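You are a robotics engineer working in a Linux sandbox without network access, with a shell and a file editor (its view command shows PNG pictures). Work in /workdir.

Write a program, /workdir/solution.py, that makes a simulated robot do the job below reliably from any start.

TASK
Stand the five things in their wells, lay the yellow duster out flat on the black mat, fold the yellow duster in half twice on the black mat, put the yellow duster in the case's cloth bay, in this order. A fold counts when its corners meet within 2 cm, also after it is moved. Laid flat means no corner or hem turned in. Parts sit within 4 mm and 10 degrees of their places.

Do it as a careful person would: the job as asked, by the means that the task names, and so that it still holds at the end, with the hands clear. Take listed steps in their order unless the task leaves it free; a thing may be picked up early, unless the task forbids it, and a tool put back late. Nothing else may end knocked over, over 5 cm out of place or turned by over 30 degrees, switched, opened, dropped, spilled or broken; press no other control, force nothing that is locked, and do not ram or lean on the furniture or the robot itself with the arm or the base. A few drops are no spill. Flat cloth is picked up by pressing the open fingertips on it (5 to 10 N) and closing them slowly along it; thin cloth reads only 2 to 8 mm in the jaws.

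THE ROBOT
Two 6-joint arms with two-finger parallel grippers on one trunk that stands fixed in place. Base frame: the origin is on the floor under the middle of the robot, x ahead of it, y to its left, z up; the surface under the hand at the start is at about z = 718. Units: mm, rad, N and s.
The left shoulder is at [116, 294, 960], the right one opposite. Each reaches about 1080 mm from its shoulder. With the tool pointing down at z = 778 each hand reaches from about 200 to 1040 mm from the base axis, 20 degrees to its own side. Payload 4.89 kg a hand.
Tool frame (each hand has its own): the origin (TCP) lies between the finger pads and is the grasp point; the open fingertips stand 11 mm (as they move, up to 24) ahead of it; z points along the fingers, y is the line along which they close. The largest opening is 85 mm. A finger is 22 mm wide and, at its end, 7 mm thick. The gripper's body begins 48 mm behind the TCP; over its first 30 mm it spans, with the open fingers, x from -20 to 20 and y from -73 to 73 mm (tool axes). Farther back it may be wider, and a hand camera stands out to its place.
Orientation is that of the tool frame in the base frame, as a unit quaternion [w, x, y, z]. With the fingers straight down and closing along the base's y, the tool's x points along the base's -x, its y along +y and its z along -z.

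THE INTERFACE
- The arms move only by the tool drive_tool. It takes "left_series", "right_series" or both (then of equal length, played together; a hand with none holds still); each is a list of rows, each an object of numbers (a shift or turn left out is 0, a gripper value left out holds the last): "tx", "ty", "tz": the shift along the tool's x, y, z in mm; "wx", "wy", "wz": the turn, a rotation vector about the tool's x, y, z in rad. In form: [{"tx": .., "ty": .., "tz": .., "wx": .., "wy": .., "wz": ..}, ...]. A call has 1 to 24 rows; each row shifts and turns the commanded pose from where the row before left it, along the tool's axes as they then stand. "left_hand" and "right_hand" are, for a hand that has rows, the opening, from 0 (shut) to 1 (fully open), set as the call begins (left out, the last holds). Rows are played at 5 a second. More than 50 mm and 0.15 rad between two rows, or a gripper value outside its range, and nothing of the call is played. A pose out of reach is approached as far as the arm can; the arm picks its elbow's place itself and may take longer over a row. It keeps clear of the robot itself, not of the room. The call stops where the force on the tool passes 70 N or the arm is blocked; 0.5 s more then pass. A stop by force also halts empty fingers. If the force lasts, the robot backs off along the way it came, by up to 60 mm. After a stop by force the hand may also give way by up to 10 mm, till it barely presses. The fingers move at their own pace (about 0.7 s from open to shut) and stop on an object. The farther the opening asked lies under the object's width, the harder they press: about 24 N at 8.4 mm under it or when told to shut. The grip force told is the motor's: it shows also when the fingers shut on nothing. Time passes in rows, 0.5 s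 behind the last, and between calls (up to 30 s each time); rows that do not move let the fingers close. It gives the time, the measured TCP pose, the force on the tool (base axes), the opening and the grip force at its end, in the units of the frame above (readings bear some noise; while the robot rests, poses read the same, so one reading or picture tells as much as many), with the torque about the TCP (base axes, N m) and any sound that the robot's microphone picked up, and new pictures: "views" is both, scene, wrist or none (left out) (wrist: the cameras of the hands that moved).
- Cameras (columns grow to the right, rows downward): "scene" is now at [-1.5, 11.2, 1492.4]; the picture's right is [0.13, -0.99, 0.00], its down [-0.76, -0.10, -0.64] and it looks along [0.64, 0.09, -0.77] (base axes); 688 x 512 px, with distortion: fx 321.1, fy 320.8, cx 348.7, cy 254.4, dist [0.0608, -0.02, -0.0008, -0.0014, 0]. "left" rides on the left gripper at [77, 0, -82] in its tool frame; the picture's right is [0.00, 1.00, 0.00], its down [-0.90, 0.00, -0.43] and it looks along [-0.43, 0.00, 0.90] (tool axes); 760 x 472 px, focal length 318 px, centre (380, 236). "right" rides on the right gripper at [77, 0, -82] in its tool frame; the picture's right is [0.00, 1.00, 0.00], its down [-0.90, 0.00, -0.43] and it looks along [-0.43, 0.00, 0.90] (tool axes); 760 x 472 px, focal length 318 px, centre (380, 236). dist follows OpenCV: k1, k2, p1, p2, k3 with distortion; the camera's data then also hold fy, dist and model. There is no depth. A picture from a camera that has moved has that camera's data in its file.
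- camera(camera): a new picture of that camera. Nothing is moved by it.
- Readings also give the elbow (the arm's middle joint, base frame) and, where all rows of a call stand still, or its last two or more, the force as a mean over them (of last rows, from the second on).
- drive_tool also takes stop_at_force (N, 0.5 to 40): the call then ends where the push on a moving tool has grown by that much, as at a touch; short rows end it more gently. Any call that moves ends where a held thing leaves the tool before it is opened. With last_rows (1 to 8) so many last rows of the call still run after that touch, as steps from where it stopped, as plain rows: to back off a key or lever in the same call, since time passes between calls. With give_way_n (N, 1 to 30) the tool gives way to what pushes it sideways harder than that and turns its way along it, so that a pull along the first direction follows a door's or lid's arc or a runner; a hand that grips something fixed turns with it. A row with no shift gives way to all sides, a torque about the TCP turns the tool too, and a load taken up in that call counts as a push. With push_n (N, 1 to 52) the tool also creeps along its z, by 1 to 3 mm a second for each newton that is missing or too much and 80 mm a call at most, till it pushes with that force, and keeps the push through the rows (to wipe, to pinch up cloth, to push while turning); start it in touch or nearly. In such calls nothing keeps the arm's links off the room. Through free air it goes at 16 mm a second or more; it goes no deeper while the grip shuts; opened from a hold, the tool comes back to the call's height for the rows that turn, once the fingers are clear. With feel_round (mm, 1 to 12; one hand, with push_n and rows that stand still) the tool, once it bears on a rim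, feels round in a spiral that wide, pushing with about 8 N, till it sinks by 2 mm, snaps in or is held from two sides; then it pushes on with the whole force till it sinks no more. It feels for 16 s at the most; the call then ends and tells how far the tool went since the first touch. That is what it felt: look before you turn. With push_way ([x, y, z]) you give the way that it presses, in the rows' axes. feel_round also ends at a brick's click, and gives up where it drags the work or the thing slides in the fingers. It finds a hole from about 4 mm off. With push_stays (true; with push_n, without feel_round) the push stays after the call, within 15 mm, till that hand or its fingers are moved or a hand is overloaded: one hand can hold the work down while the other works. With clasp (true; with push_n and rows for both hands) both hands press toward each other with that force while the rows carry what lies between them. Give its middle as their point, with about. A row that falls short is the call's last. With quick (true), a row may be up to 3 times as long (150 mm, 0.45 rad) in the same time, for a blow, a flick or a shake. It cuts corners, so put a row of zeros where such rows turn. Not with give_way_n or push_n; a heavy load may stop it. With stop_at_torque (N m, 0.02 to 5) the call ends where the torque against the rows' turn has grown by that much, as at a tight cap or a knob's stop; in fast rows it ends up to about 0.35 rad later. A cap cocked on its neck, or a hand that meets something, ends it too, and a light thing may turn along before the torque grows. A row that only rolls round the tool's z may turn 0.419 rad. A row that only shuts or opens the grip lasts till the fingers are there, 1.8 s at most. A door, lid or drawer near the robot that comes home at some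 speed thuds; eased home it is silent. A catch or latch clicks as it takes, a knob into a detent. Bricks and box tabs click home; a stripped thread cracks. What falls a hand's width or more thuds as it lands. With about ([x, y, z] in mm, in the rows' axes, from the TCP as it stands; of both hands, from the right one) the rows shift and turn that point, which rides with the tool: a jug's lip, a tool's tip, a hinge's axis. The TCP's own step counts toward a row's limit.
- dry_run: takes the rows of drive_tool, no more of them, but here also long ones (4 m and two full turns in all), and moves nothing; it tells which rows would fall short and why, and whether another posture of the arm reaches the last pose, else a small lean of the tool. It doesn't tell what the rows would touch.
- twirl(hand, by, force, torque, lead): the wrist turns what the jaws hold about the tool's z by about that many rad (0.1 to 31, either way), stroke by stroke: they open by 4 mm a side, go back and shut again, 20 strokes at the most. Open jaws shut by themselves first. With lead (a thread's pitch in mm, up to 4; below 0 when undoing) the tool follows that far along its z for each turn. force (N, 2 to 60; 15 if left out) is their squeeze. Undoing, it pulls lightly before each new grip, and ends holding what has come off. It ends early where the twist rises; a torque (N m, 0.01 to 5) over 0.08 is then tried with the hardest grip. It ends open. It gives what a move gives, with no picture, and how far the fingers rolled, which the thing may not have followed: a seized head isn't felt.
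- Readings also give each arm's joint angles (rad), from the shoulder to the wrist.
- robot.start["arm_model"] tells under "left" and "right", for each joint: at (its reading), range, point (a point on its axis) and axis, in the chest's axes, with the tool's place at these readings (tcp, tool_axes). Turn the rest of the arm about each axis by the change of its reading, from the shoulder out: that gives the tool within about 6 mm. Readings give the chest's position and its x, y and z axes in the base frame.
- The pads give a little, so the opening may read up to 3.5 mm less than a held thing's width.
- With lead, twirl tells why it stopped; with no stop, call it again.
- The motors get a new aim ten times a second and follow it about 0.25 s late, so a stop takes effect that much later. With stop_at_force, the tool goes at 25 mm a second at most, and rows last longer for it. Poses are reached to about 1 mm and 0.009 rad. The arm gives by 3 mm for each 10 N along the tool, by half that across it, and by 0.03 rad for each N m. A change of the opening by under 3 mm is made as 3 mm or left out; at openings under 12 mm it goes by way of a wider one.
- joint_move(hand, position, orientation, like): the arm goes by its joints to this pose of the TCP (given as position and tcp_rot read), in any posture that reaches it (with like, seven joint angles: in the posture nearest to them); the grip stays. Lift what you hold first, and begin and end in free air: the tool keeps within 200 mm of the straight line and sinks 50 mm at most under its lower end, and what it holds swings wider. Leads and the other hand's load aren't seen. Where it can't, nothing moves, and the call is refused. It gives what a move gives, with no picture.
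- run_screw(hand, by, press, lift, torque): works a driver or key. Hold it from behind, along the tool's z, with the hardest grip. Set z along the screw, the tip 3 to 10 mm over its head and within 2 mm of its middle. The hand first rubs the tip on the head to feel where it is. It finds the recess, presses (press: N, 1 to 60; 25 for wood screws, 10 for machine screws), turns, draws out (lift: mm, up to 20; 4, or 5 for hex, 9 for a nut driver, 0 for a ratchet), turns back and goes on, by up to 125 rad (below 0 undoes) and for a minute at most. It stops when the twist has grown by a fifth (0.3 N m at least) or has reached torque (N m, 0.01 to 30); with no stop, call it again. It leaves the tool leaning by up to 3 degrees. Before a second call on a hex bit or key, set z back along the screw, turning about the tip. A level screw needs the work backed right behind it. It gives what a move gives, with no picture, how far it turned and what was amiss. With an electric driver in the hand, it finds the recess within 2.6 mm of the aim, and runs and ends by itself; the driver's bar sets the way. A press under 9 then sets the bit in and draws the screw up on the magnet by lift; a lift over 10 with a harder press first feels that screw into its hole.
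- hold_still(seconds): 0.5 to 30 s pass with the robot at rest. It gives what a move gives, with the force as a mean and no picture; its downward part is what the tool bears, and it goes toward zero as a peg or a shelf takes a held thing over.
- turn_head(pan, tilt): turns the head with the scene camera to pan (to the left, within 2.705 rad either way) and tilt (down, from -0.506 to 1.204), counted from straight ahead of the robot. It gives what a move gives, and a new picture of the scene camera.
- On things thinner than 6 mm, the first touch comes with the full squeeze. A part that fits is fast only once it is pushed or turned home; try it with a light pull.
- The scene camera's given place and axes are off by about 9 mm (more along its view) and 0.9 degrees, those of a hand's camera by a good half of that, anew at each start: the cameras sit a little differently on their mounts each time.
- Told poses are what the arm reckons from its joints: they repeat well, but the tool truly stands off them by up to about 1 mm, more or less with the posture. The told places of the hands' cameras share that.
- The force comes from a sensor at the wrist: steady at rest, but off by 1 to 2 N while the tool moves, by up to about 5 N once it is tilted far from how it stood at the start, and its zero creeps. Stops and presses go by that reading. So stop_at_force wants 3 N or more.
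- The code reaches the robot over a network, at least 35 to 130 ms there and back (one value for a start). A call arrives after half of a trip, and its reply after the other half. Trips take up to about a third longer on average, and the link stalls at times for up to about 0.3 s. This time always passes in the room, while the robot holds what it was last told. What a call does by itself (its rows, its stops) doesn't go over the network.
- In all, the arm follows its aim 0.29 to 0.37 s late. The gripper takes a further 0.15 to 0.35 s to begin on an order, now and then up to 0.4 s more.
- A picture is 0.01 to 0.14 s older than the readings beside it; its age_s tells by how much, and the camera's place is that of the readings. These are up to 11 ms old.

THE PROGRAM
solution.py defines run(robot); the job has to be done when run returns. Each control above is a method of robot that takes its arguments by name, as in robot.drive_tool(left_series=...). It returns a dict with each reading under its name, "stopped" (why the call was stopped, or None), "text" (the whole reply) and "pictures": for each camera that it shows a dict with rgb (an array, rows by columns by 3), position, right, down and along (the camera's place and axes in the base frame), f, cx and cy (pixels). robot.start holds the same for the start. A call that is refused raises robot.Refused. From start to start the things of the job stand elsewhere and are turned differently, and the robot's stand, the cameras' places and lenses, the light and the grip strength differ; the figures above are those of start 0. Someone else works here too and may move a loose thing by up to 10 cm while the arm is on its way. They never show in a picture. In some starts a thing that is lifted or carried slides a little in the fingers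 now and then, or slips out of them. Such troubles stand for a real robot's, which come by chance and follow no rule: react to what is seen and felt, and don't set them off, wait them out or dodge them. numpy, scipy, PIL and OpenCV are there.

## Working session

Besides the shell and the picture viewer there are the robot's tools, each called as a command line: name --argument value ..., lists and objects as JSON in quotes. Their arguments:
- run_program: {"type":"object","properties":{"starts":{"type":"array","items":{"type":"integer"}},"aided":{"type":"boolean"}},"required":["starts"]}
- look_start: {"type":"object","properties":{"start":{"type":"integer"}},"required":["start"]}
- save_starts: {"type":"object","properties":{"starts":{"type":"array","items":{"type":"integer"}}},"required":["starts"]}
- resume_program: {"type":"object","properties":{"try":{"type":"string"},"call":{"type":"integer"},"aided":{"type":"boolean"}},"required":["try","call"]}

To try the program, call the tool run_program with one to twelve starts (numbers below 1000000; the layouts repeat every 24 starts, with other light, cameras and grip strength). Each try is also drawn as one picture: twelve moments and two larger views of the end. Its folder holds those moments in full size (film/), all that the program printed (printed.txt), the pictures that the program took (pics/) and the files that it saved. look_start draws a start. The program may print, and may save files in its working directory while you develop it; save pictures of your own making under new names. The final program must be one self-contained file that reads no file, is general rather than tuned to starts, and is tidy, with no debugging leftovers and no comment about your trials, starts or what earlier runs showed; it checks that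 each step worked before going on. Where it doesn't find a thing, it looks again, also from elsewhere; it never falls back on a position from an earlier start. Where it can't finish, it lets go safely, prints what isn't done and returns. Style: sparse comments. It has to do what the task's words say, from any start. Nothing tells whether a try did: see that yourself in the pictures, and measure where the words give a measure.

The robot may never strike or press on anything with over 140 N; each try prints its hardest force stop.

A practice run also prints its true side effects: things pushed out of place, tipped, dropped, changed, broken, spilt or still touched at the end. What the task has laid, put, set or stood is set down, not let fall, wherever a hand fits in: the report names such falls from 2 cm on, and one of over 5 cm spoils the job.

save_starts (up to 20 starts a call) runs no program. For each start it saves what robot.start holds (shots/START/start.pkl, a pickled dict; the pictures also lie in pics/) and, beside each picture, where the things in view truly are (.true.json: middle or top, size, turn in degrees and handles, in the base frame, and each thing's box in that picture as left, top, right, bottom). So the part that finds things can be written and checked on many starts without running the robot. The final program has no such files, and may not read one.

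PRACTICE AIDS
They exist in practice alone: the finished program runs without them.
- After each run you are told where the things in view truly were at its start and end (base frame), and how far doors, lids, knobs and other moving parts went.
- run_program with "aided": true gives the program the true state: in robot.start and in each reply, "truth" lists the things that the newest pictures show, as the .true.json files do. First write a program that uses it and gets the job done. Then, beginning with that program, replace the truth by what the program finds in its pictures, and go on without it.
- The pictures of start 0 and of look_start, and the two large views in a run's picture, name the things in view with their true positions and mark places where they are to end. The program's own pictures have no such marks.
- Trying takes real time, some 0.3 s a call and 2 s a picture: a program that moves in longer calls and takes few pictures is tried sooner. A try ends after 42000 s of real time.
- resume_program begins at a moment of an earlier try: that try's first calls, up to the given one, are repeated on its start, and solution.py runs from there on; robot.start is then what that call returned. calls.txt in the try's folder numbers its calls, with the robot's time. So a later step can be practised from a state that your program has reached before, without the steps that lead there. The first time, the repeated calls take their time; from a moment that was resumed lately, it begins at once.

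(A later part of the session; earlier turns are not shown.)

run_program --starts '[5072,5073,5074,5075,5076,5077,5078,5079,5080,5081,5082,5083]'

```text
start 5072: the program ran to its end; ended at 738 s after 326 calls; force stops 0; side effects: none; picture: runs/137_start5072/film.png
truly, at the start (base frame, mm): brass slide middle [916.0, 573.0, 749.0], turned 122.0 degrees; fret paste tin middle [745.0, 400.0, 751.0], turned -136.0 degrees; pocket tuner middle [822.0, 425.0, 754.0], turned 30.0 degrees; gloss cleaner bottle middle [898.0, 470.0, 774.0], turned 37.0 degrees; string oil bottle middle [625.0, 233.0, 765.0], turned -177.0 degrees; yellow duster middle [650.0, -35.0, 737.0], its own corners [[575.0, -93.0, 720.0], [655.0, -34.0, 724.0], [780.0, 25.0, 720.0], [629.0, -103.0, 720.0]], 30% lying open; black mat top [618.0, -60.0, 719.0], turned 50.0 degrees; case's cloth bay top [880.0, 196.0, 736.0], turned -130.0 degrees; hand microphone middle [819.0, 694.0, 773.0], turned 53.0 degrees; care case job board middle [881.0, 287.0, 725.0], turned -130.0 degrees
truly, at the end (base frame, mm): brass slide middle [964.0, 314.0, 773.0], turned 62.0 degrees; fret paste tin middle [1011.0, 368.0, 763.0], turned -147.0 degrees; pocket tuner middle [940.0, 386.0, 766.0], turned 49.0 degrees; gloss cleaner bottle middle [1070.0, 319.0, 786.0], turned 47.0 degrees; string oil bottle middle [1025.0, 266.0, 777.0], turned -177.0 degrees; yellow duster middle [876.0, 193.0, 740.0], its own corners [[772.0, 177.0, 742.0], [776.0, 178.0, 740.0], [773.0, 182.0, 737.0], [782.0, 174.0, 746.0]], 26% lying open; black mat top [618.0, -60.0, 719.0], turned 50.0 degrees; case's cloth bay top [880.0, 196.0, 736.0], turned -130.0 degrees; plectrum middle [653.0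, 815.0, 759.0], turned -92.0 degrees
truly, parts that move: cassette winder crank turns from 0 (shut) to 360 (open) degrees: -0 at the start, -0 to -0 on the way, -0 at the end
Done: the five things stand in their wells and the duster lies folded in its bay.

start 5073: the program ran to its end; ended at 655 s after 297 calls; force stops 0; side effects: none; picture: runs/137_start5073/film.png
truly, at the start (base frame, mm): brass slide middle [736.0, 505.0, 767.0], turned -48.0 degrees; fret paste tin middle [958.0, 671.0, 745.0], turned 134.0 degrees; pocket tuner middle [695.0, 440.0, 760.0], turned -158.0 degrees; gloss cleaner bottle middle [593.0, 404.0, 768.0], turned 106.0 degrees; string oil bottle middle [811.0, 482.0, 771.0], turned 139.0 degrees; yellow duster middle [654.0, 95.0, 743.0], its own corners [[581.0, 72.0, 726.0], [646.0, 124.0, 731.0], [777.0, 127.0, 726.0], [638.0, 14.0, 727.0]], 32% lying open; black mat top [595.0, 69.0, 725.0], turned 48.0 degrees; case's cloth bay top [864.0, 318.0, 742.0], turned -132.0 degrees
truly, at the end (base frame, mm): brass slide middle [953.0, 433.0, 779.0], turned -68.0 degrees; fret paste tin middle [999.0, 486.0, 769.0], turned 114.0 degrees; pocket tuner middle [930.0, 507.0, 772.0], turned -132.0 degrees; gloss cleaner bottle middle [1059.0, 437.0, 792.0], turned 97.0 degrees; string oil bottle middle [1012.0, 384.0, 783.0], turned -178.0 degrees; yellow duster middle [866.0, 314.0, 746.0], its own corners [[766.0, 309.0, 743.0], [765.0, 307.0, 745.0], [759.0, 311.0, 746.0], [770.0, 311.0, 749.0]], 26% lying open; black mat top [595.0, 69.0, 725.0], turned 48.0 degrees; case's cloth bay top [864.0, 318.0, 742.0], turned -132.0 degrees
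truly, parts that move: cassette winder crank turns from 0 (shut) to 360 (open) degrees: -0 at the start, -0 to -0 on the way, -0 at the end
Done: the five things stand in their wells and the duster lies folded in its bay.

start 5074: the program ran to its end; ended at 869 s after 353 calls; force stops 0; side effects: none; picture: runs/137_start5074/film.png
truly, at the start (base frame, mm): brass slide middle [833.0, 431.0, 724.0], turned 44.0 degrees; fret paste tin middle [880.0, 360.0, 744.0], turned 38.0 degrees; pocket tuner middle [695.0, 197.0, 747.0], turned 93.0 degrees; gloss cleaner bottle middle [795.0, 294.0, 766.0], turned 2.0 degrees; string oil bottle middle [788.0, 364.0, 746.0], turned 136.0 degrees; yellow duster middle [593.0, -149.0, 728.0], its own corners [[530.0, -212.0, 713.0], [582.0, -127.0, 713.0], [710.0, -83.0, 713.0], [586.0, -235.0, 713.0]], 28% lying open; black mat top [597.0, -132.0, 712.0], turned 44.0 degrees; case's cloth bay top [881.0, 99.0, 729.0], turned -136.0 degrees; coiled lead middle [867.0, -415.0, 1272.0], turned -136.0 degrees; coiled lead middle [872.0, -549.0, 1122.0], turned -46.0 degrees; plectrum middle [711.0, 737.0, 752.0], turned -98.0 degrees; pick dish middle [724.0, 747.0, 757.0], turned 44.0 degrees; plectrum middle [731.0, 761.0, 752.0], turned -97.0 degrees; coiled lead middle [1006.0, -557.0, 1222.0], turned 44.0 degrees
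truly, at the end (base frame, mm): brass slide middle [977.0, 209.0, 766.0], turned 129.0 degrees; fret paste tin middle [1028.0, 259.0, 756.0], turned 140.0 degrees; pocket tuner middle [959.0, 285.0, 759.0], turned 44.0 degrees; gloss cleaner bottle middle [1082.0, 205.0, 778.0], turned -20.0 degrees; string oil bottle middle [1032.0, 157.0, 770.0], turned 116.0 degrees; yellow duster middle [888.0, 97.0, 733.0], its own corners [[786.0, 94.0, 732.0], [789.0, 94.0, 730.0], [787.0, 100.0, 742.0], [786.0, 103.0, 742.0]], 27% lying open; black mat top [597.0, -132.0, 712.0], turned 44.0 degrees; case's cloth bay top [881.0, 99.0, 729.0], turned -136.0 degrees; coiled lead middle [872.0, -549.0, 1122.0], turned -46.0 degrees; plectrum middle [711.0, 737.0, 752.0], turned -98.0 degrees; pick dish middle [724.0, 747.0, 757.0], turned 44.0 degrees
truly, parts that move: cassette winder crank turns from 0 (shut) to 360 (open) degrees: -0 at the start, -0 to -0 on the way, -0 at the end
Done: the five things stand in their wells and the duster lies folded in its bay.

start 5075: the program ran to its end; ended at 1063 s after 459 calls; force stops 0; side effects: none; picture: runs/137_start5075/film.png
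truly, at the start (base frame, mm): brass slide middle [801.0, 341.0, 747.0], turned 139.0 degrees; fret paste tin middle [794.0, 245.0, 749.0], turned -162.0 degrees; pocket tuner middle [627.0, 123.0, 752.0], turned -37.0 degrees; gloss cleaner bottle middle [745.0, 301.0, 760.0], turned -143.0 degrees; string oil bottle middle [866.0, 424.0, 744.0], turned 9.0 degrees; yellow duster middle [637.0, -133.0, 734.0], its own corners [[562.0, -153.0, 718.0], [644.0, -126.0, 724.0], [787.0, -113.0, 718.0], [596.0, -231.0, 718.0]], 32% lying open; black mat top [572.0, -159.0, 717.0], turned 42.0 degrees; case's cloth bay top [865.0, 61.0, 734.0], turned -138.0 degrees; coiled lead middle [830.0, -586.0, 1127.0], turned -48.0 degrees; coiled lead middle [830.0, -452.0, 1277.0], turned -138.0 degrees; care case job board middle [878.0, 151.0, 723.0], turned -138.0 degrees; hand microphone middle [869.0, 563.0, 772.0], turned 46.0 degrees; care case middle [917.0, 108.0, 745.0], turned -138.0 degrees; coiled lead middle [963.0, -600.0, 1227.0], turned 42.0 degrees
truly, at the end (base frame, mm): brass slide middle [964.0, 168.0, 771.0], turned 128.0 degrees; fret paste tin middle [1018.0, 215.0, 761.0], turned 96.0 degrees; pocket tuner middle [950.0, 243.0, 764.0], turned 42.0 degrees; gloss cleaner bottle middle [1070.0, 160.0, 784.0], turned -164.0 degrees; string oil bottle middle [1019.0, 112.0, 775.0], turned 173.0 degrees; yellow duster middle [868.0, 58.0, 738.0], its own corners [[761.0, 60.0, 740.0], [767.0, 59.0, 738.0], [766.0, 63.0, 737.0], [768.0, 55.0, 743.0]], 26% lying open; black mat top [572.0, -159.0, 717.0], turned 42.0 degrees; case's cloth bay top [865.0, 61.0, 734.0], turned -138.0 degrees; coiled lead middle [830.0, -586.0, 1127.0], turned -48.0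 degrees; coiled lead middle [830.0, -452.0, 1277.0], turned -138.0 degrees; plectrum middle [721.0, 705.0, 757.0], turned -100.0 degrees; pick dish middle [734.0, 715.0, 762.0], turned 42.0 degrees
truly, parts that move: cassette winder crank turns from 0 (shut) to 360 (open) degrees: -0 at the start, -0 to -0 on the way, -0 at the end
Looking again: the tin slipped from the fingers.
Done: the five things stand in their wells and the duster lies folded in its bay.

start 5076: the program ran to its end; ended at 879 s after 383 calls; force stops 0; side effects: none; picture: runs/137_start5076/film.png
truly, at the start (base frame, mm): brass slide middle [689.0, 524.0, 757.0], turned 160.0 degrees; fret paste tin middle [795.0, 494.0, 759.0], turned -38.0 degrees; pocket tuner middle [876.0, 707.0, 750.0], turned 89.0 degrees; gloss cleaner bottle middle [718.0, 473.0, 781.0], turned -155.0 degrees; string oil bottle middle [873.0, 590.0, 773.0], turned -28.0 degrees; yellow duster middle [603.0, 87.0, 746.0], its own corners [[544.0, 24.0, 728.0], [609.0, 96.0, 728.0], [712.0, 159.0, 728.0], [607.0, 5.0, 729.0]], 31% lying open; black mat top [588.0, 62.0, 727.0], turned 49.0 degrees; case's cloth bay top [852.0, 315.0, 744.0], turned -131.0 degrees; coiled lead middle [878.0, -198.0, 1287.0], turned -131.0 degrees
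truly, at the end (base frame, mm): brass slide middle [939.0, 433.0, 781.0], turned 146.0 degrees; fret paste tin middle [986.0, 486.0, 771.0], turned 178.0 degrees; pocket tuner middle [915.0, 506.0, 774.0], turned 49.0 degrees; gloss cleaner bottle middle [1044.0, 438.0, 793.0], turned -115.0 degrees; string oil bottle middle [999.0, 384.0, 785.0], turned 13.0 degrees; yellow duster middle [843.0, 315.0, 747.0], its own corners [[745.0, 307.0, 759.0], [741.0, 306.0, 752.0], [743.0, 307.0, 746.0], [743.0, 309.0, 745.0]], 25% lying open; black mat top [588.0, 62.0, 727.0], turned 49.0 degrees; case's cloth bay top [852.0, 315.0, 744.0], turned -131.0 degrees
truly, parts that move: cassette winder crank turns from 0 (shut) to 360 (open) degrees: -0 at the start, -0 to -0 on the way, -0 at the end
Done: the five things stand in their wells and the duster lies folded in its bay.

start 5077: the program ran to its end; ended at 736 s after 312 calls; force stops 0; side effects: none; picture: runs/137_start5077/film.png
truly, at the start (base frame, mm): brass slide middle [881.0, 414.0, 757.0], turned 144.0 degrees; fret paste tin middle [726.0, 219.0, 747.0], turned 18.0 degrees; pocket tuner middle [836.0, 288.0, 750.0], turned -24.0 degrees; gloss cleaner bottle middle [769.0, 344.0, 757.0], turned -59.0 degrees; string oil bottle middle [631.0, 207.0, 749.0], turned -159.0 degrees; yellow duster middle [623.0, -138.0, 734.0], its own corners [[548.0, -189.0, 715.0], [632.0, -130.0, 715.0], [742.0, -101.0, 715.0], [592.0, -197.0, 721.0]], 28% lying open; black mat top [581.0, -145.0, 715.0], turned 44.0 degrees; case's cloth bay top [868.0, 83.0, 732.0], turned -136.0 degrees; hand microphone middle [858.0, 585.0, 769.0], turned 47.0 degrees; coiled lead middle [847.0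, -431.0, 1275.0], turned -136.0 degrees; care case job board middle [879.0, 174.0, 721.0], turned -136.0 degrees
truly, at the end (base frame, mm): brass slide middle [965.0, 191.0, 769.0], turned 125.0 degrees; fret paste tin middle [1016.0, 241.0, 759.0], turned 38.0 degrees; pocket tuner middle [948.0, 267.0, 762.0], turned 44.0 degrees; gloss cleaner bottle middle [1070.0, 186.0, 781.0], turned -79.0 degrees; string oil bottle middle [1019.0, 138.0, 773.0], turned -169.0 degrees; yellow duster middle [867.0, 86.0, 735.0], its own corners [[763.0, 88.0, 740.0], [765.0, 80.0, 740.0], [764.0, 83.0, 737.0], [770.0, 84.0, 742.0]], 27% lying open; black mat top [581.0, -145.0, 715.0], turned 44.0 degrees; case's cloth bay top [868.0, 83.0, 732.0], turned -136.0 degrees; coiled lead middle [851.0, -565.0, 1125.0], turned -46.0 degrees; plectrum middle [706.0, 722.0, 754.0], turned -98.0 degrees; coiled lead middle [847.0, -431.0, 1275.0], turned -136.0 degrees; pick dish middle [718.0, 733.0, 760.0], turned 44.0 degrees; plectrum middle [725.0, 747.0, 754.0], turned -98.0 degrees
truly, parts that move: cassette winder crank turns from 0 (shut) to 360 (open) degrees: -0 at the start, -0 to -0 on the way, -0 at the end
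Done: the five things stand in their wells and the duster lies folded in its bay.

start 5078: the program ran to its end; ended at 788 s after 327 calls; force stops 0; side effects: none; picture: runs/137_start5078/film.png
truly, at the start (base frame, mm): brass slide middle [685.0, 492.0, 742.0], turned 50.0 degrees; fret paste tin middle [902.0, 676.0, 738.0], turned -24.0 degrees; pocket tuner middle [708.0, 426.0, 747.0], turned -50.0 degrees; gloss cleaner bottle middle [602.0, 275.0, 731.0], turned -42.0 degrees; string oil bottle middle [596.0, 395.0, 746.0], turned -109.0 degrees; yellow duster middle [556.0, 22.0, 729.0], its own corners [[504.0, -52.0, 713.0], [566.0, -3.0, 724.0], [670.0, 103.0, 713.0], [574.0, -70.0, 713.0]], 30% lying open; black mat top [593.0, 56.0, 712.0], turned 48.0 degrees; case's cloth bay top [862.0, 305.0, 729.0], turned -132.0 degrees; care case job board middle [865.0, 396.0, 718.0], turned -132.0 degrees; care case middle [909.0, 357.0, 740.0], turned -132.0 degrees; hand microphone middle [814.0, 804.0, 766.0], turned 52.0 degrees; coiled lead middle [880.0, -209.0, 1272.0], turned -132.0 degrees
truly, at the end (base frame, mm): brass slide middle [949.0, 421.0, 766.0], turned 90.0 degrees; fret paste tin middle [997.0, 473.0, 756.0], turned -73.0 degrees; pocket tuner middle [927.0, 495.0, 759.0], turned -131.0 degrees; gloss cleaner bottle middle [1055.0, 423.0, 778.0], turned 20.0 degrees; string oil bottle middle [1010.0, 372.0, 770.0], turned -119.0 degrees; yellow duster middle [858.0, 305.0, 732.0], its own corners [[756.0, 299.0, 730.0], [760.0, 290.0, 734.0], [752.0, 300.0, 733.0], [758.0, 297.0, 731.0]], 26% lying open; black mat top [593.0, 56.0, 712.0], turned 48.0 degrees; case's cloth bay top [862.0, 305.0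, 729.0], turned -132.0 degrees
truly, parts that move: cassette winder crank turns from 0 (shut) to 360 (open) degrees: -0 at the start, -0 to -0 on the way, -0 at the end
Done: the five things stand in their wells and the duster lies folded in its bay.

start 5079: the program ran to its end; ended at 791 s after 337 calls; force stops 0; side effects: none; picture: runs/137_start5079/film.png
truly, at the start (base frame, mm): brass slide middle [891.0, 408.0, 757.0], turned -17.0 degrees; fret paste tin middle [1033.0, 489.0, 741.0], turned -138.0 degrees; pocket tuner middle [712.0, 217.0, 750.0], turned 1.0 degrees; gloss cleaner bottle middle [922.0, 521.0, 770.0], turned 57.0 degrees; string oil bottle middle [668.0, 255.0, 761.0], turned -170.0 degrees; yellow duster middle [635.0, -96.0, 733.0], its own corners [[563.0, -152.0, 716.0], [646.0, -70.0, 716.0], [760.0, -38.0, 716.0], [637.0, -181.0, 716.0]], 32% lying open; black mat top [635.0, -56.0, 716.0], turned 47.0 degrees; case's cloth bay top [909.0, 187.0, 732.0], turned -133.0 degrees
truly, at the end (base frame, mm): brass slide middle [999.0, 299.0, 769.0], turned 4.0 degrees; fret paste tin middle [1046.0, 350.0, 759.0], turned -159.0 degrees; pocket tuner middle [976.0, 373.0, 762.0], turned 47.0 degrees; gloss cleaner bottle middle [1105.0, 300.0, 782.0], turned 48.0 degrees; string oil bottle middle [1056.0, 249.0, 773.0], turned -129.0 degrees; yellow duster middle [902.0, 183.0, 736.0], its own corners [[797.0, 176.0, 739.0], [801.0, 176.0, 737.0], [801.0, 180.0, 733.0], [806.0, 169.0, 741.0]], 26% lying open; black mat top [635.0, -56.0, 716.0], turned 47.0 degrees; case's cloth bay top [907.0, 185.0, 732.0], turned -133.0 degrees
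truly, parts that move: cassette winder crank turns from 0 (shut) to 360 (open) degrees: -0 at the start, -0 to -0 on the way, -0 at the end
Looking again: the slide slipped from the fingers.
Done: the five things stand in their wells and the duster lies folded in its bay.

start 5080: the program ran to its end; ended at 740 s after 314 calls; force stops 0; side effects: none; picture: runs/137_start5080/film.png
truly, at the start (base frame, mm): brass slide middle [789.0, 414.0, 751.0], turned -124.0 degrees; fret paste tin middle [735.0, 351.0, 747.0], turned -43.0 degrees; pocket tuner middle [913.0, 479.0, 744.0], turned 135.0 degrees; gloss cleaner bottle middle [708.0, 252.0, 776.0], turned -57.0 degrees; string oil bottle middle [719.0, 167.0, 767.0], turned 33.0 degrees; yellow duster middle [589.0, -147.0, 739.0], its own corners [[527.0, -193.0, 722.0], [599.0, -130.0, 722.0], [705.0, -99.0, 722.0], [565.0, -218.0, 723.0]], 28% lying open; black mat top [605.0, -133.0, 721.0], turned 48.0 degrees; case's cloth bay top [875.0, 115.0, 738.0], turned -132.0 degrees; care case job board middle [879.0, 206.0, 727.0], turned -132.0 degrees
truly, at the end (base frame, mm): brass slide middle [963.0, 231.0, 775.0], turned -134.0 degrees; fret paste tin middle [1012.0, 283.0, 765.0], turned -32.0 degrees; pocket tuner middle [941.0, 304.0, 768.0], turned 48.0 degrees; gloss cleaner bottle middle [1069.0, 232.0, 788.0], turned -69.0 degrees; string oil bottle middle [1022.0, 181.0, 779.0], turned 65.0 degrees; yellow duster middle [873.0, 119.0, 742.0], its own corners [[767.0, 112.0, 744.0], [773.0, 108.0, 741.0], [772.0, 109.0, 739.0], [774.0, 108.0, 746.0]], 26% lying open; black mat top [605.0, -133.0, 721.0], turned 48.0 degrees; case's cloth bay top [875.0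, 115.0, 738.0], turned -132.0 degrees; plectrum middle [668.0, 741.0, 761.0], turned -94.0 degrees; pick dish middle [680.0, 752.0, 766.0], turned 48.0 degrees; coiled lead middle [903.0, -533.0, 1131.0], turned -42.0 degrees; plectrum middle [686.0, 767.0, 761.0], turned -94.0 degrees
truly, parts that move: cassette winder crank turns from 0 (shut) to 360 (open) degrees: -0 at the start, -0 to -0 on the way, -0 at the end
Looking again: the tin slipped from the fingers.
Looking again: the tin was missed.
Done: the five things stand in their wells and the duster lies folded in its bay.

start 5081: the program ran to its end; ended at 1609 s after 658 calls; force stops 0; side effects: none; picture: runs/137_start5081/film.png
truly, at the start (base frame, mm): brass slide middle [779.0, 551.0, 744.0], turned -147.0 degrees; fret paste tin middle [922.0, 663.0, 734.0], turned -52.0 degrees; pocket tuner middle [1009.0, 586.0, 737.0], turned 62.0 degrees; gloss cleaner bottle middle [799.0, 447.0, 768.0], turned -53.0 degrees; string oil bottle middle [689.0, 276.0, 760.0], turned 177.0 degrees; yellow duster middle [698.0, 50.0, 730.0], its own corners [[658.0, -31.0, 715.0], [695.0, 66.0, 715.0], [793.0, 137.0, 715.0], [730.0, -39.0, 715.0]], 31% lying open; black mat top [650.0, 16.0, 714.0], turned 51.0 degrees; case's cloth bay top [903.0, 281.0, 731.0], turned -129.0 degrees
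truly, at the end (base frame, mm): brass slide middle [984.0, 402.0, 768.0], turned -156.0 degrees; fret paste tin middle [1028.0, 458.0, 758.0], turned -92.0 degrees; pocket tuner middle [957.0, 474.0, 761.0], turned 51.0 degrees; gloss cleaner bottle middle [1089.0, 411.0, 780.0], turned -60.0 degrees; string oil bottle middle [1046.0, 357.0, 772.0], turned 178.0 degrees; yellow duster middle [893.0, 278.0, 735.0], its own corners [[791.0, 266.0, 732.0], [800.0, 252.0, 738.0], [796.0, 257.0, 737.0], [812.0, 268.0, 732.0]], 26% lying open; black mat top [650.0, 16.0, 714.0], turned 51.0 degrees; case's cloth bay top [903.0, 281.0, 731.0], turned -129.0 degrees
truly, parts that move: cassette winder crank turns from 0 (shut) to 360 (open) degrees: -0 at the start, -0 to -0 on the way, -0 at the end
Done: the five things stand in their wells and the duster lies folded in its bay.

start 5082: the program ran to its end; ended at 1158 s after 470 calls; force stops 0; side effects: none; picture: runs/137_start5082/film.png
truly, at the start (base frame, mm): brass slide middle [931.0, 609.0, 766.0], turned -31.0 degrees; fret paste tin middle [773.0, 580.0, 756.0], turned -134.0 degrees; pocket tuner middle [758.0, 481.0, 759.0], turned 110.0 degrees; gloss cleaner bottle middle [658.0, 453.0, 779.0], turned -144.0 degrees; string oil bottle middle [719.0, 406.0, 770.0], turned -63.0 degrees; yellow duster middle [637.0, 159.0, 741.0], its own corners [[566.0, 115.0, 725.0], [645.0, 170.0, 725.0], [773.0, 181.0, 725.0], [613.0, 62.0, 725.0]], 32% lying open; black mat top [601.0, 121.0, 724.0], turned 45.0 degrees; case's cloth bay top [883.0, 355.0, 741.0], turned -135.0 degrees; coiled lead middle [874.0, -159.0, 1284.0], turned -135.0 degrees; coiled lead middle [881.0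, -293.0, 1134.0], turned -45.0 degrees
truly, at the end (base frame, mm): brass slide middle [976.0, 467.0, 778.0], turned 29.0 degrees; fret paste tin middle [1028.0, 517.0, 768.0], turned -144.0 degrees; pocket tuner middle [958.0, 542.0, 771.0], turned 45.0 degrees; gloss cleaner bottle middle [1082.0, 464.0, 791.0], turned -133.0 degrees; string oil bottle middle [1034.0, 414.0, 782.0], turned -12.0 degrees; yellow duster middle [880.0, 356.0, 745.0], its own corners [[779.0, 352.0, 742.0], [780.0, 350.0, 751.0], [775.0, 355.0, 746.0], [778.0, 352.0, 744.0]], 26% lying open; black mat top [601.0, 121.0, 724.0], turned 45.0 degrees; case's cloth bay top [883.0, 355.0, 741.0], turned -135.0 degrees
Done: the five things stand in their wells and the duster lies folded in its bay.

start 5083: the program ran to its end; ended at 751 s after 327 calls; force stops 0; side effects: none; picture: runs/137_start5083/film.png
truly, at the start (base frame, mm): brass slide middle [828.0, 182.0, 764.0], turned -76.0 degrees; fret paste tin middle [875.0, 287.0, 754.0], turned -55.0 degrees; pocket tuner middle [709.0, 140.0, 757.0], turned 137.0 degrees; gloss cleaner bottle middle [1013.0, 349.0, 764.0], turned -85.0 degrees; string oil bottle middle [697.0, 60.0, 768.0], turned 64.0 degrees; yellow duster middle [600.0, -179.0, 738.0], its own corners [[518.0, -243.0, 723.0], [579.0, -145.0, 723.0], [731.0, -124.0, 723.0], [604.0, -278.0, 723.0]], 32% lying open; black mat top [574.0, -197.0, 722.0], turned 39.0 degrees; case's cloth bay top [879.0, 7.0, 739.0], turned -141.0 degrees; coiled lead middle [815.0, -504.0, 1282.0], turned -141.0 degrees; coiled lead middle [808.0, -638.0, 1132.0], turned -51.0 degrees
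truly, at the end (base frame, mm): brass slide middle [984.0, 107.0, 776.0], turned -56.0 degrees; fret paste tin middle [1039.0, 151.0, 766.0], turned -65.0 degrees; pocket tuner middle [973.0, 183.0, 769.0], turned -141.0 degrees; gloss cleaner bottle middle [1089.0, 93.0, 788.0], turned -144.0 degrees; string oil bottle middle [1034.0, 49.0, 780.0], turned 75.0 degrees; yellow duster middle [880.0, 7.0, 743.0], its own corners [[776.0, 20.0, 749.0], [783.0, 14.0, 740.0], [780.0, 12.0, 741.0], [773.0, 25.0, 745.0]], 26% lying open; black mat top [574.0, -197.0, 722.0], turned 39.0 degrees; case's cloth bay top [878.0, 7.0, 739.0], turned -141.0 degrees; coiled lead middle [808.0, -638.0, 1132.0], turned -51.0 degrees; coiled lead middle [815.0, -504.0, 1282.0], turned -141.0 degrees; plectrum middle [770.0, 657.0, 762.0], turned -103.0 degrees
truly, parts that move: cassette winder crank turns from 0 (shut) to 360 (open) degrees: -0 at the start, -0 to -0 on the way, -0 at the end
Looking again: the tuner was missed.
Done: the five things stand in their wells and the duster lies folded in its bay.
```

```bash
cd /workdir && grep -n "^WELLS" -A3 solution.py; cat > dev/chk137.py <<'E'
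import numpy as np
D={
5072:([880,196,736],50,[[964,314,773],[1011,368,763],[940,386,766],[1070,319,786],[1025,266,777]],[[772,177,742],[776,178,740],[773,182,737],[782,174,746]]),
5073:([864,318,742],48,[[953,433,779],[999,486,769],[930,507,772],[1059,437,792],[1012,384,783]],[[766,309,743],[765,307,745],[759,311,746],[770,311,749]]),
5074:([881,99,729],44,[[977,209,766],[1028,259,756],[959,285,759],[1082,205,778],[1032,157,770]],[[786,94,732],[789,94,730],[787,100,742],[786,103,742]]),
5075:([865,61,734],42,[[964,168,771],[1018,215,761],[950,243,764],[1070,160,784],[1019,112,775]],[[761,60,740],[767,59,738],[766,63,737],[768,55,743]]),
5076:([852,315,744],49,[[939,433,781],[986,486,771],[915,506,774],[1044,438,793],[999,384,785]],[[745,307,759],[741,306,752],[743,307,746],[743,309,745]]),
5077:([868,83,732],44,[[965,191,769],[1016,241,759],[948,267,762],[1070,186,781],[1019,138,773]],[[763,88,740],[765,80,740],[764,83,737],[770,84,742]]),
5078:([862,305,729],48,[[949,421,766],[997,473,756],[927,495,759],[1055,423,778],[1010,372,770]],[[756,299,730],[760,290,734],[752,300,733],[758,297,731]]),
5079:([907,185,732],47,[[999,299,769],[1046,350,759],[976,373,762],[1105,300,782],[1056,249,773]],[[797,176,739],[801,176,737],[801,180,733],[806,169,741]]),
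5080:([875,115,738],48,[[963,231,775],[1012,283,765],[941,304,768],[1069,232,788],[1022,181,779]],[[767,112,744],[773,108,741],[772,109,739],[774,108,746]]),
5081:([903,281,731],51,[[984,402,768],[1028,458,758],[957,474,761],[1089,411,780],[1046,357,772]],[[791,266,732],[800,252,738],[796,257,737],[812,268,732]]),
5082:([883,355,741],45,[[976,467,778],[1028,517,768],[958,542,771],[1082,464,791],[1034,414,782]],[[779,352,742],[780,350,751],[775,355,746],[778,352,744]]),
5083:([878,7,739],39,[[984,107,776],[1039,151,766],[973,183,769],[1089,93,788],[1034,49,780]],[[776,20,749],[783,14,740],[780,12,741],[773,25,745]]),
}
for s,(b,a,T,C) in D.items():
    a=np.radians(a);R=np.array([[np.cos(a),-np.sin(a),0],[np.sin(a),np.cos(a),0],[0,0,1]]);C=np.array(C)
    print(s,((np.array(T)-b)@R).round().astype(int).tolist(),np.linalg.norm(C[:,None]-C,axis=2).max().round(1))
E
python dev/chk137.py; ls runs/137_start5081/pics | tail -12
```

```text
326:WELLS = {"tin": (-215.4, -12.3, 52.8), "tuner": (-184.3, -78.1, 43.1, 25.1), "slide": (-144.6, -12.1, 24.9),
327-         "oil": (-147.8, 64.9, 29.7), "cleaner": (-217.8, 64.7, 38.8)}
328-
329-
5072 [[144, 12, 37], [216, 10, 27], [184, 76, 30], [216, -66, 50], [147, -66, 41]] 15.0
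5073 [[145, 11, 37], [215, 12, 27], [185, 77, 30], [219, -65, 50], [148, -66, 41]] 11.4
5074 [[145, 12, 37], [217, 13, 27], [185, 80, 30], [218, -63, 49], [149, -63, 41]] 15.3
5075 [[145, 13, 37], [217, 12, 27], [185, 78, 30], [219, -64, 50], [149, -65, 41]] 10.2
5076 [[146, 12, 37], [217, 11, 27], [185, 78, 30], [219, -64, 49], [149, -66, 41]] 14.3
5077 [[145, 10, 37], [216, 11, 27], [185, 77, 30], [217, -66, 49], [147, -65, 41]] 8.3
5078 [[144, 13, 37], [215, 12, 27], [185, 79, 30], [217, -64, 49], [149, -65, 41]] 12.8
5079 [[146, 10, 37], [215, 11, 27], [185, 78, 30], [219, -66, 50], [148, -65, 41]] 14.5
5080 [[145, 12, 37], [217, 11, 27], [185, 77, 30], [217, -66, 50], [147, -65, 41]] 8.3
5081 [[145, 13, 37], [216, 14, 27], [184, 79, 30], [218, -63, 49], [149, -63, 41]] 21.1
5082 [[145, 13, 37], [217, 12, 27], [185, 79, 30], [218, -64, 50], [148, -65, 41]] 9.3
5083 [[145, 11, 37], [216, 11, 27], [185, 77, 30], [218, -66, 49], [148, -66, 41]] 15.7
693_left.json
693_left.png
696_left.json
696_left.png
699_left.json
699_left.png
706_left.json
706_left.png
709_left.json
709_left.png
712_left.json
712_left.png
```

View /workdir/runs/137_start5081/film.png

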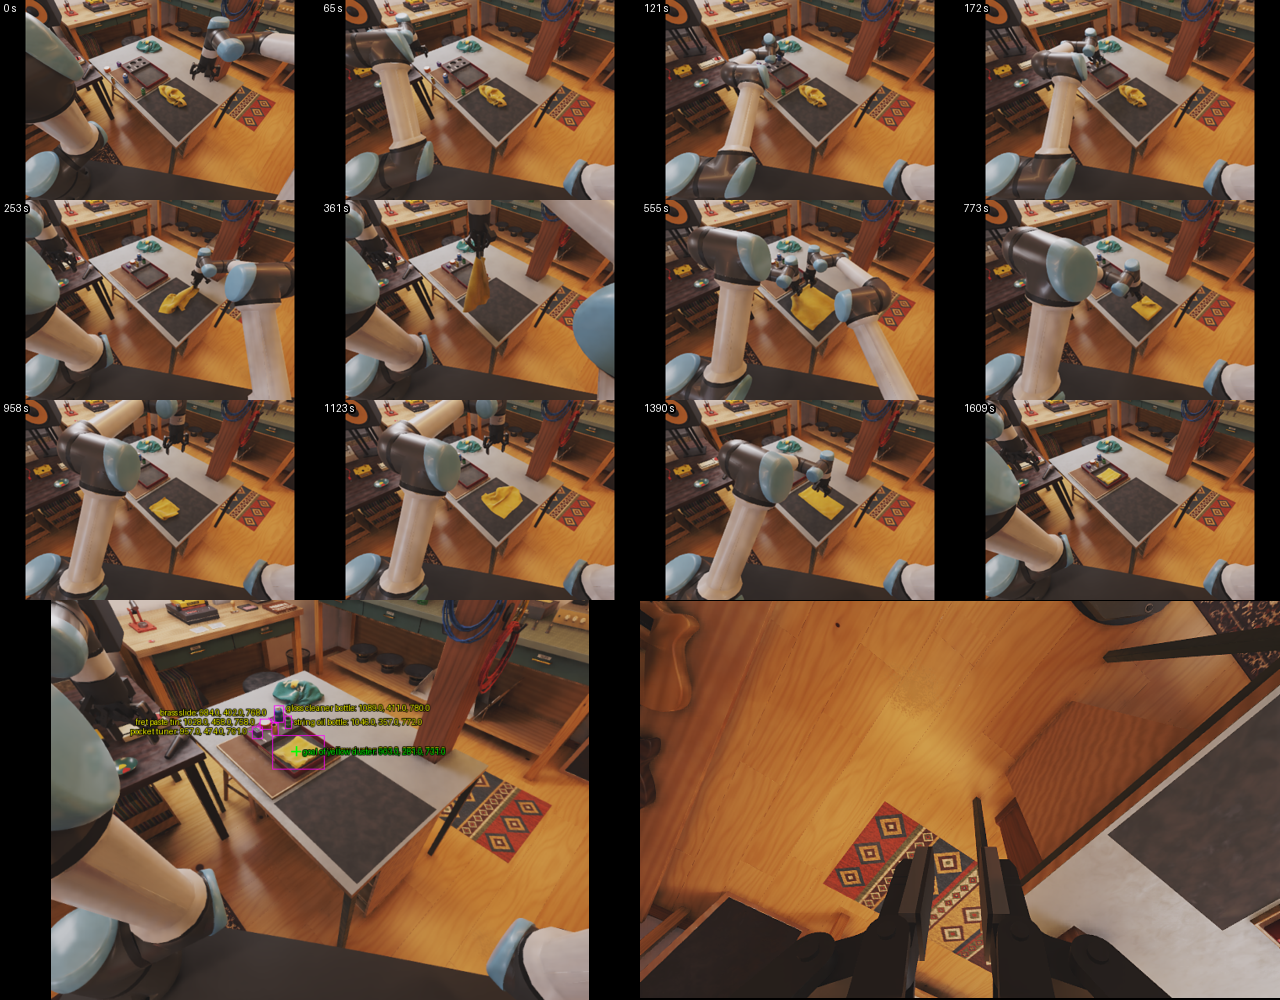

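```bash
cd /workdir && cat dev/t86.py dev/pc.py; cat runs/137_start5081/calls.txt | tail -5 | cut -c1-200
```

```text
import sys,glob,cv2,numpy as np
rows=[]
for run in sys.argv[1:]:
    fs=sorted([f for f in glob.glob('runs/%s/pics/*.png'%run) if '000_' not in f.split('/')[-1][:4]],key=lambda f:int(f.split('/')[-1].split('_')[0]))
    idx=list(range(len(fs)-1,-1,-3))[:16][::-1];ims=[]
    for i in idx:
        im=cv2.imread(fs[i])[:400,130:630];im=cv2.resize(im,(160,128),interpolation=cv2.INTER_AREA);cv2.putText(im,'%s %d'%(run[-4:],i),(2,11),0,.4,(255,255,255));ims.append(im)
    ims+=[ims[0]*0]*(16-len(ims));rows+=[np.hstack(ims[:8]),np.hstack(ims[8:])]
cv2.imwrite('dev/m1.png',np.vstack(rows))
# pc.py run cols from step : contact sheet of the program's own pictures
import sys,glob,cv2,json,numpy as np
run,cols,a,b,step=sys.argv[1],*map(int,sys.argv[2:6]);w=1280//cols
calls=[l.split() for l in open('runs/%s/calls.txt'%run) if 'camera' in l]
fs=sorted([f for f in glob.glob('runs/%s/pics/*.png'%run) if '000_' not in f.split('/')[-1][:4]],key=lambda f:int(f.split('/')[-1].split('_')[0]))
assert len(fs)==len(calls),(len(fs),len(calls))
ims=[]
for i in range(a,min(b,len(fs)),step):
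    im=cv2.imread(fs[i])[:400,130:630];im=cv2.resize(im,(w,w*4//5),interpolation=cv2.INTER_AREA);cv2.putText(im,'%d c%s'%(i,calls[i][0]),(2,11),0,.4,(255,255,255));ims.append(im)
while len(ims)%cols: ims.append(ims[0]*0)
cv2.imwrite('dev/m1.png',np.vstack([np.hstack(ims[i:i+cols]) for i in range(0,len(ims),cols)]))
654 1599.7 s drive_tool
655 1601.7 s drive_tool
656 1603.0 s drive_tool
657 1606.8 s drive_tool
658 1609.2 s drive_tool
```

```bash
cd /workdir && python dev/t86.py 137_start5081 137_start5082 137_start5075 && python - <<'E'
import glob,cv2,numpy as np
fs=sorted([f for f in glob.glob('runs/137_start5081/pics/*.png')],key=lambda f:int(f.split('/')[-1].split('_')[0]))[-3:]
row=np.hstack([cv2.resize(cv2.imread(f)[100:340,220:540],(426,320)) for f in fs]);m=cv2.imread('dev/m1.png')
cv2.imwrite('dev/m1.png',np.vstack([m,np.pad(row,((0,0),(0,2),(0,0)))]))
E
```

```text
(no output)
```

View /workdir/dev/m1.png

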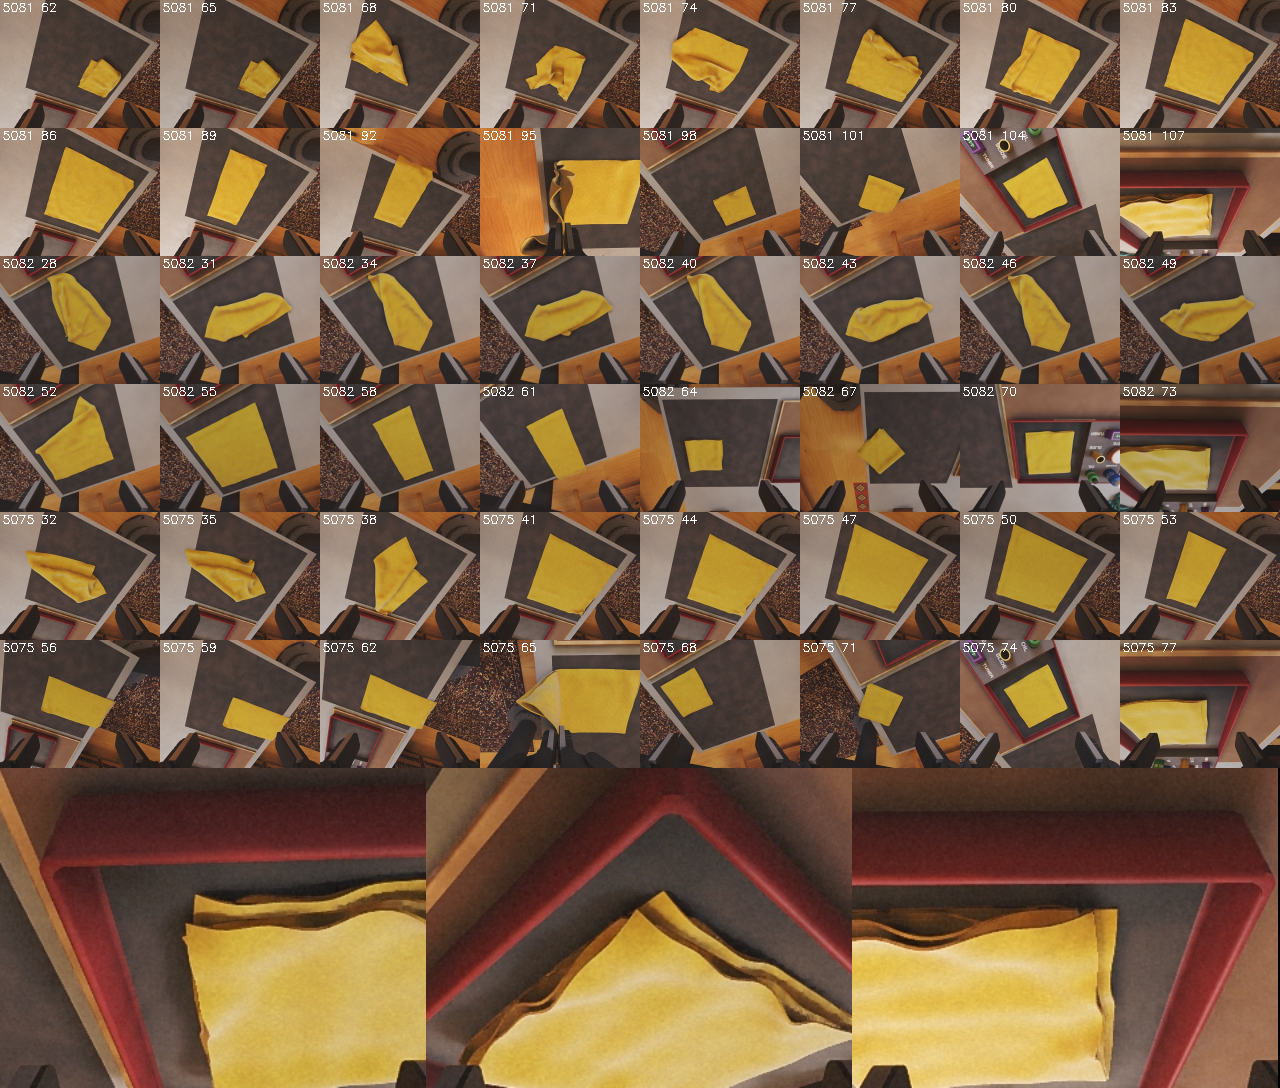

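```bash
cd /workdir && cat > dev/t90.py <<'E'
import sys,glob,cv2,numpy as np
rows=[]
for run in sys.argv[1:]:
    fs=sorted([f for f in glob.glob('runs/%s/pics/*.png'%run) if '000_' not in f.split('/')[-1][:4]],key=lambda f:int(f.split('/')[-1].split('_')[0]))
    idx=list(range(len(fs)-2,-1,-3))[:10][::-1];ims=[]
    for i in idx:
        im=cv2.imread(fs[i])[30:400,170:590];im=cv2.resize(im,(140,123),interpolation=cv2.INTER_AREA);cv2.putText(im,'%s %d'%(run[-4:],i),(2,11),0,.4,(255,255,255));ims.append(im)
    rows+=[np.hstack(ims)]
cv2.imwrite('dev/m1.png',np.vstack(rows))
E
python dev/t90.py 137_start50{72,73,74,76,77,78,79,80,83}
```

```text
(no output)
```

View /workdir/dev/m1.png

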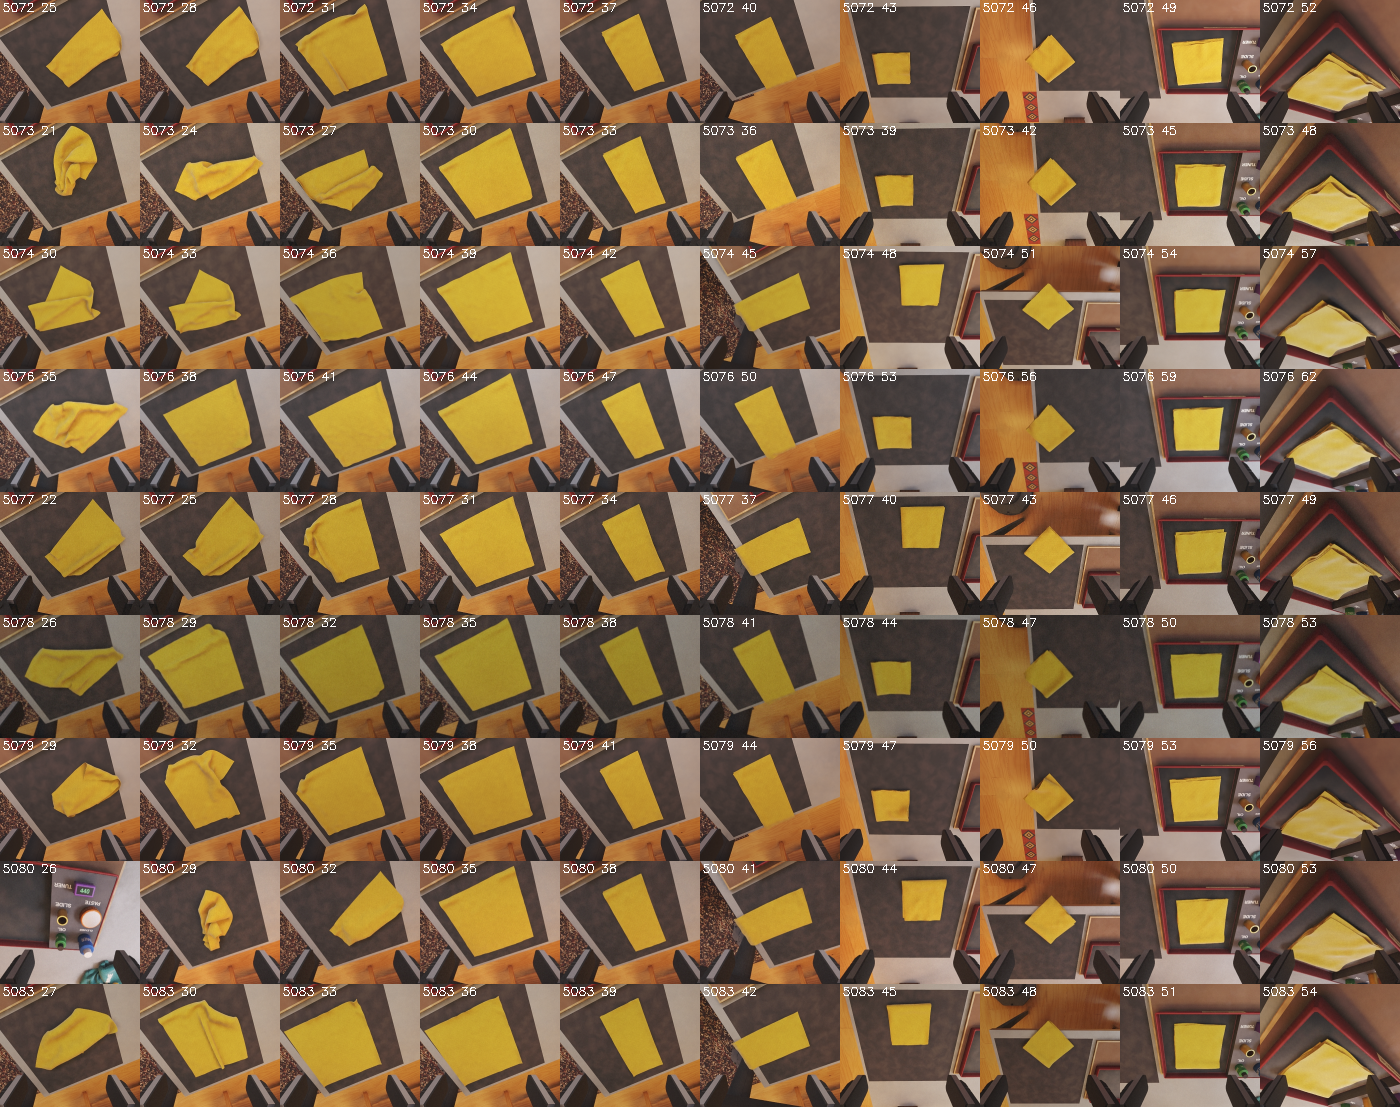

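```bash
cd /workdir && cmp solution.py runs/137_start5083/solution.py && echo same-as-tested; grep -n "^import\|^from" solution.py; grep -n "truth\|open(\|imwrite\|pickle\|np.load\|np.save\|sleep" solution.py; grep -n "print(" solution.py; grep -n "^\s*#" solution.py | grep -v -- "-----" | cut -c1-150; tail -32 solution.py; python -m pyflakes solution.py 2>&1 | head
```

```text
same-as-tested
2:import collections
3:import contextlib
4:import functools
5:import itertools
7:import cv2
8:import numpy as np
9:from scipy import ndimage, optimize
10:from scipy.spatial.transform import Rotation
1618:                print(f"Looking again: {trouble}.")
2011:                print(f"Looking again: {trouble}.")
2039:        print("Done: the five things stand in their wells and the duster lies folded in its bay.")
2041:        print(f"Stopped: {trouble}. Not done: {'; '.join(STEPS[worker.steps_done:])}.")
312:# Sizes in the bench frame: origin on the table under the cloth bay's middle, x toward the mat, y toward the back.
576:# Round things as convex parts, each a list of (radius, height); the first part is the coloured one.
737:            # The floor and the duster have much the same colours as these two.
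891:# A pinch leaves a crease, which would curl a corner if it were any nearer to it.
1230:# How far above a thing's foot the fingers end.
1626:# To lay hanging cloth down, the hands go along rows of: way still to go, height, lean where the reach calls for it.
1627:# Drawn in over the table's edge, its tips can't be tucked under; elsewhere they have to meet the mat at a slant.
1630:# Ways to draw the duster out and what each is worth: bearing, and 1 if the held hem leads or -1 if it is turned over.
1632:# Way beyond a corner and height of the shut fingertips as they pat it down.
1634:# Several layers are clamped where an end or a corner hangs over one of the table's edges.
1636:# Rows of x from that edge, height, lean and opening for the fingertip that goes under them.
1639:# The rising finger would turn a drooping corner under, so corners are stroked outward first.
1641:# The halved duster's end is turned over onto its far end. If the corners are curled, the hand also tilts toward them,
1642:# by a row's fifth number, so that the inner one lands on its face and not on its tip.
1648:# The folded duster is hoisted, and then towed into the bay along its diagonal.
1654:# facing is the angle from the open side to the end or corner that is clamped, aside the clamp's way from its middle.
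1959:        # A deeper hold draws the far end along and also lengthens the held end, so its shift counts twice.
1960:        # The hold also puckers the end, which draws its corners in.
                troubles += 1
        raise Trouble("the duster won't lie as it should")


# ---------------------------------------------------------------- the job

STEPS = ("stand the five things in their wells", "lay the duster flat", "fold the duster in half",
         "fold the duster again", "put the duster in its bay with its corners together")


def stand_clear(worker):
    """Sets down whatever the hands still hold, and takes them away from the work."""
    for hand in HANDS:
        with contextlib.suppress(Trouble, worker.robot.Refused):
            if worker.reading[hand + "_grip_force"] > 8:
                worker.move(hand, at_height(worker.pose(hand)[0], worker.bench.origin[2] + 40), stop_at_force=6)
                worker.let_go([hand], worker.width(hand) + 20)
    for hand in HANDS:
        with contextlib.suppress(Trouble, worker.robot.Refused):
            worker.park(hand)


def run(robot):
    worker = Folder(robot)
    try:
        worker.pack(worker.survey())
        worker.fold_and_stow()
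        print("Done: the five things stand in their wells and the duster lies folded in its bay.")
    except (Trouble, robot.Refused) as trouble:
        print(f"Stopped: {trouble}. Not done: {'; '.join(STEPS[worker.steps_done:])}.")
    if worker.case:
        stand_clear(worker)
python3.13: No module named pyflakes
```

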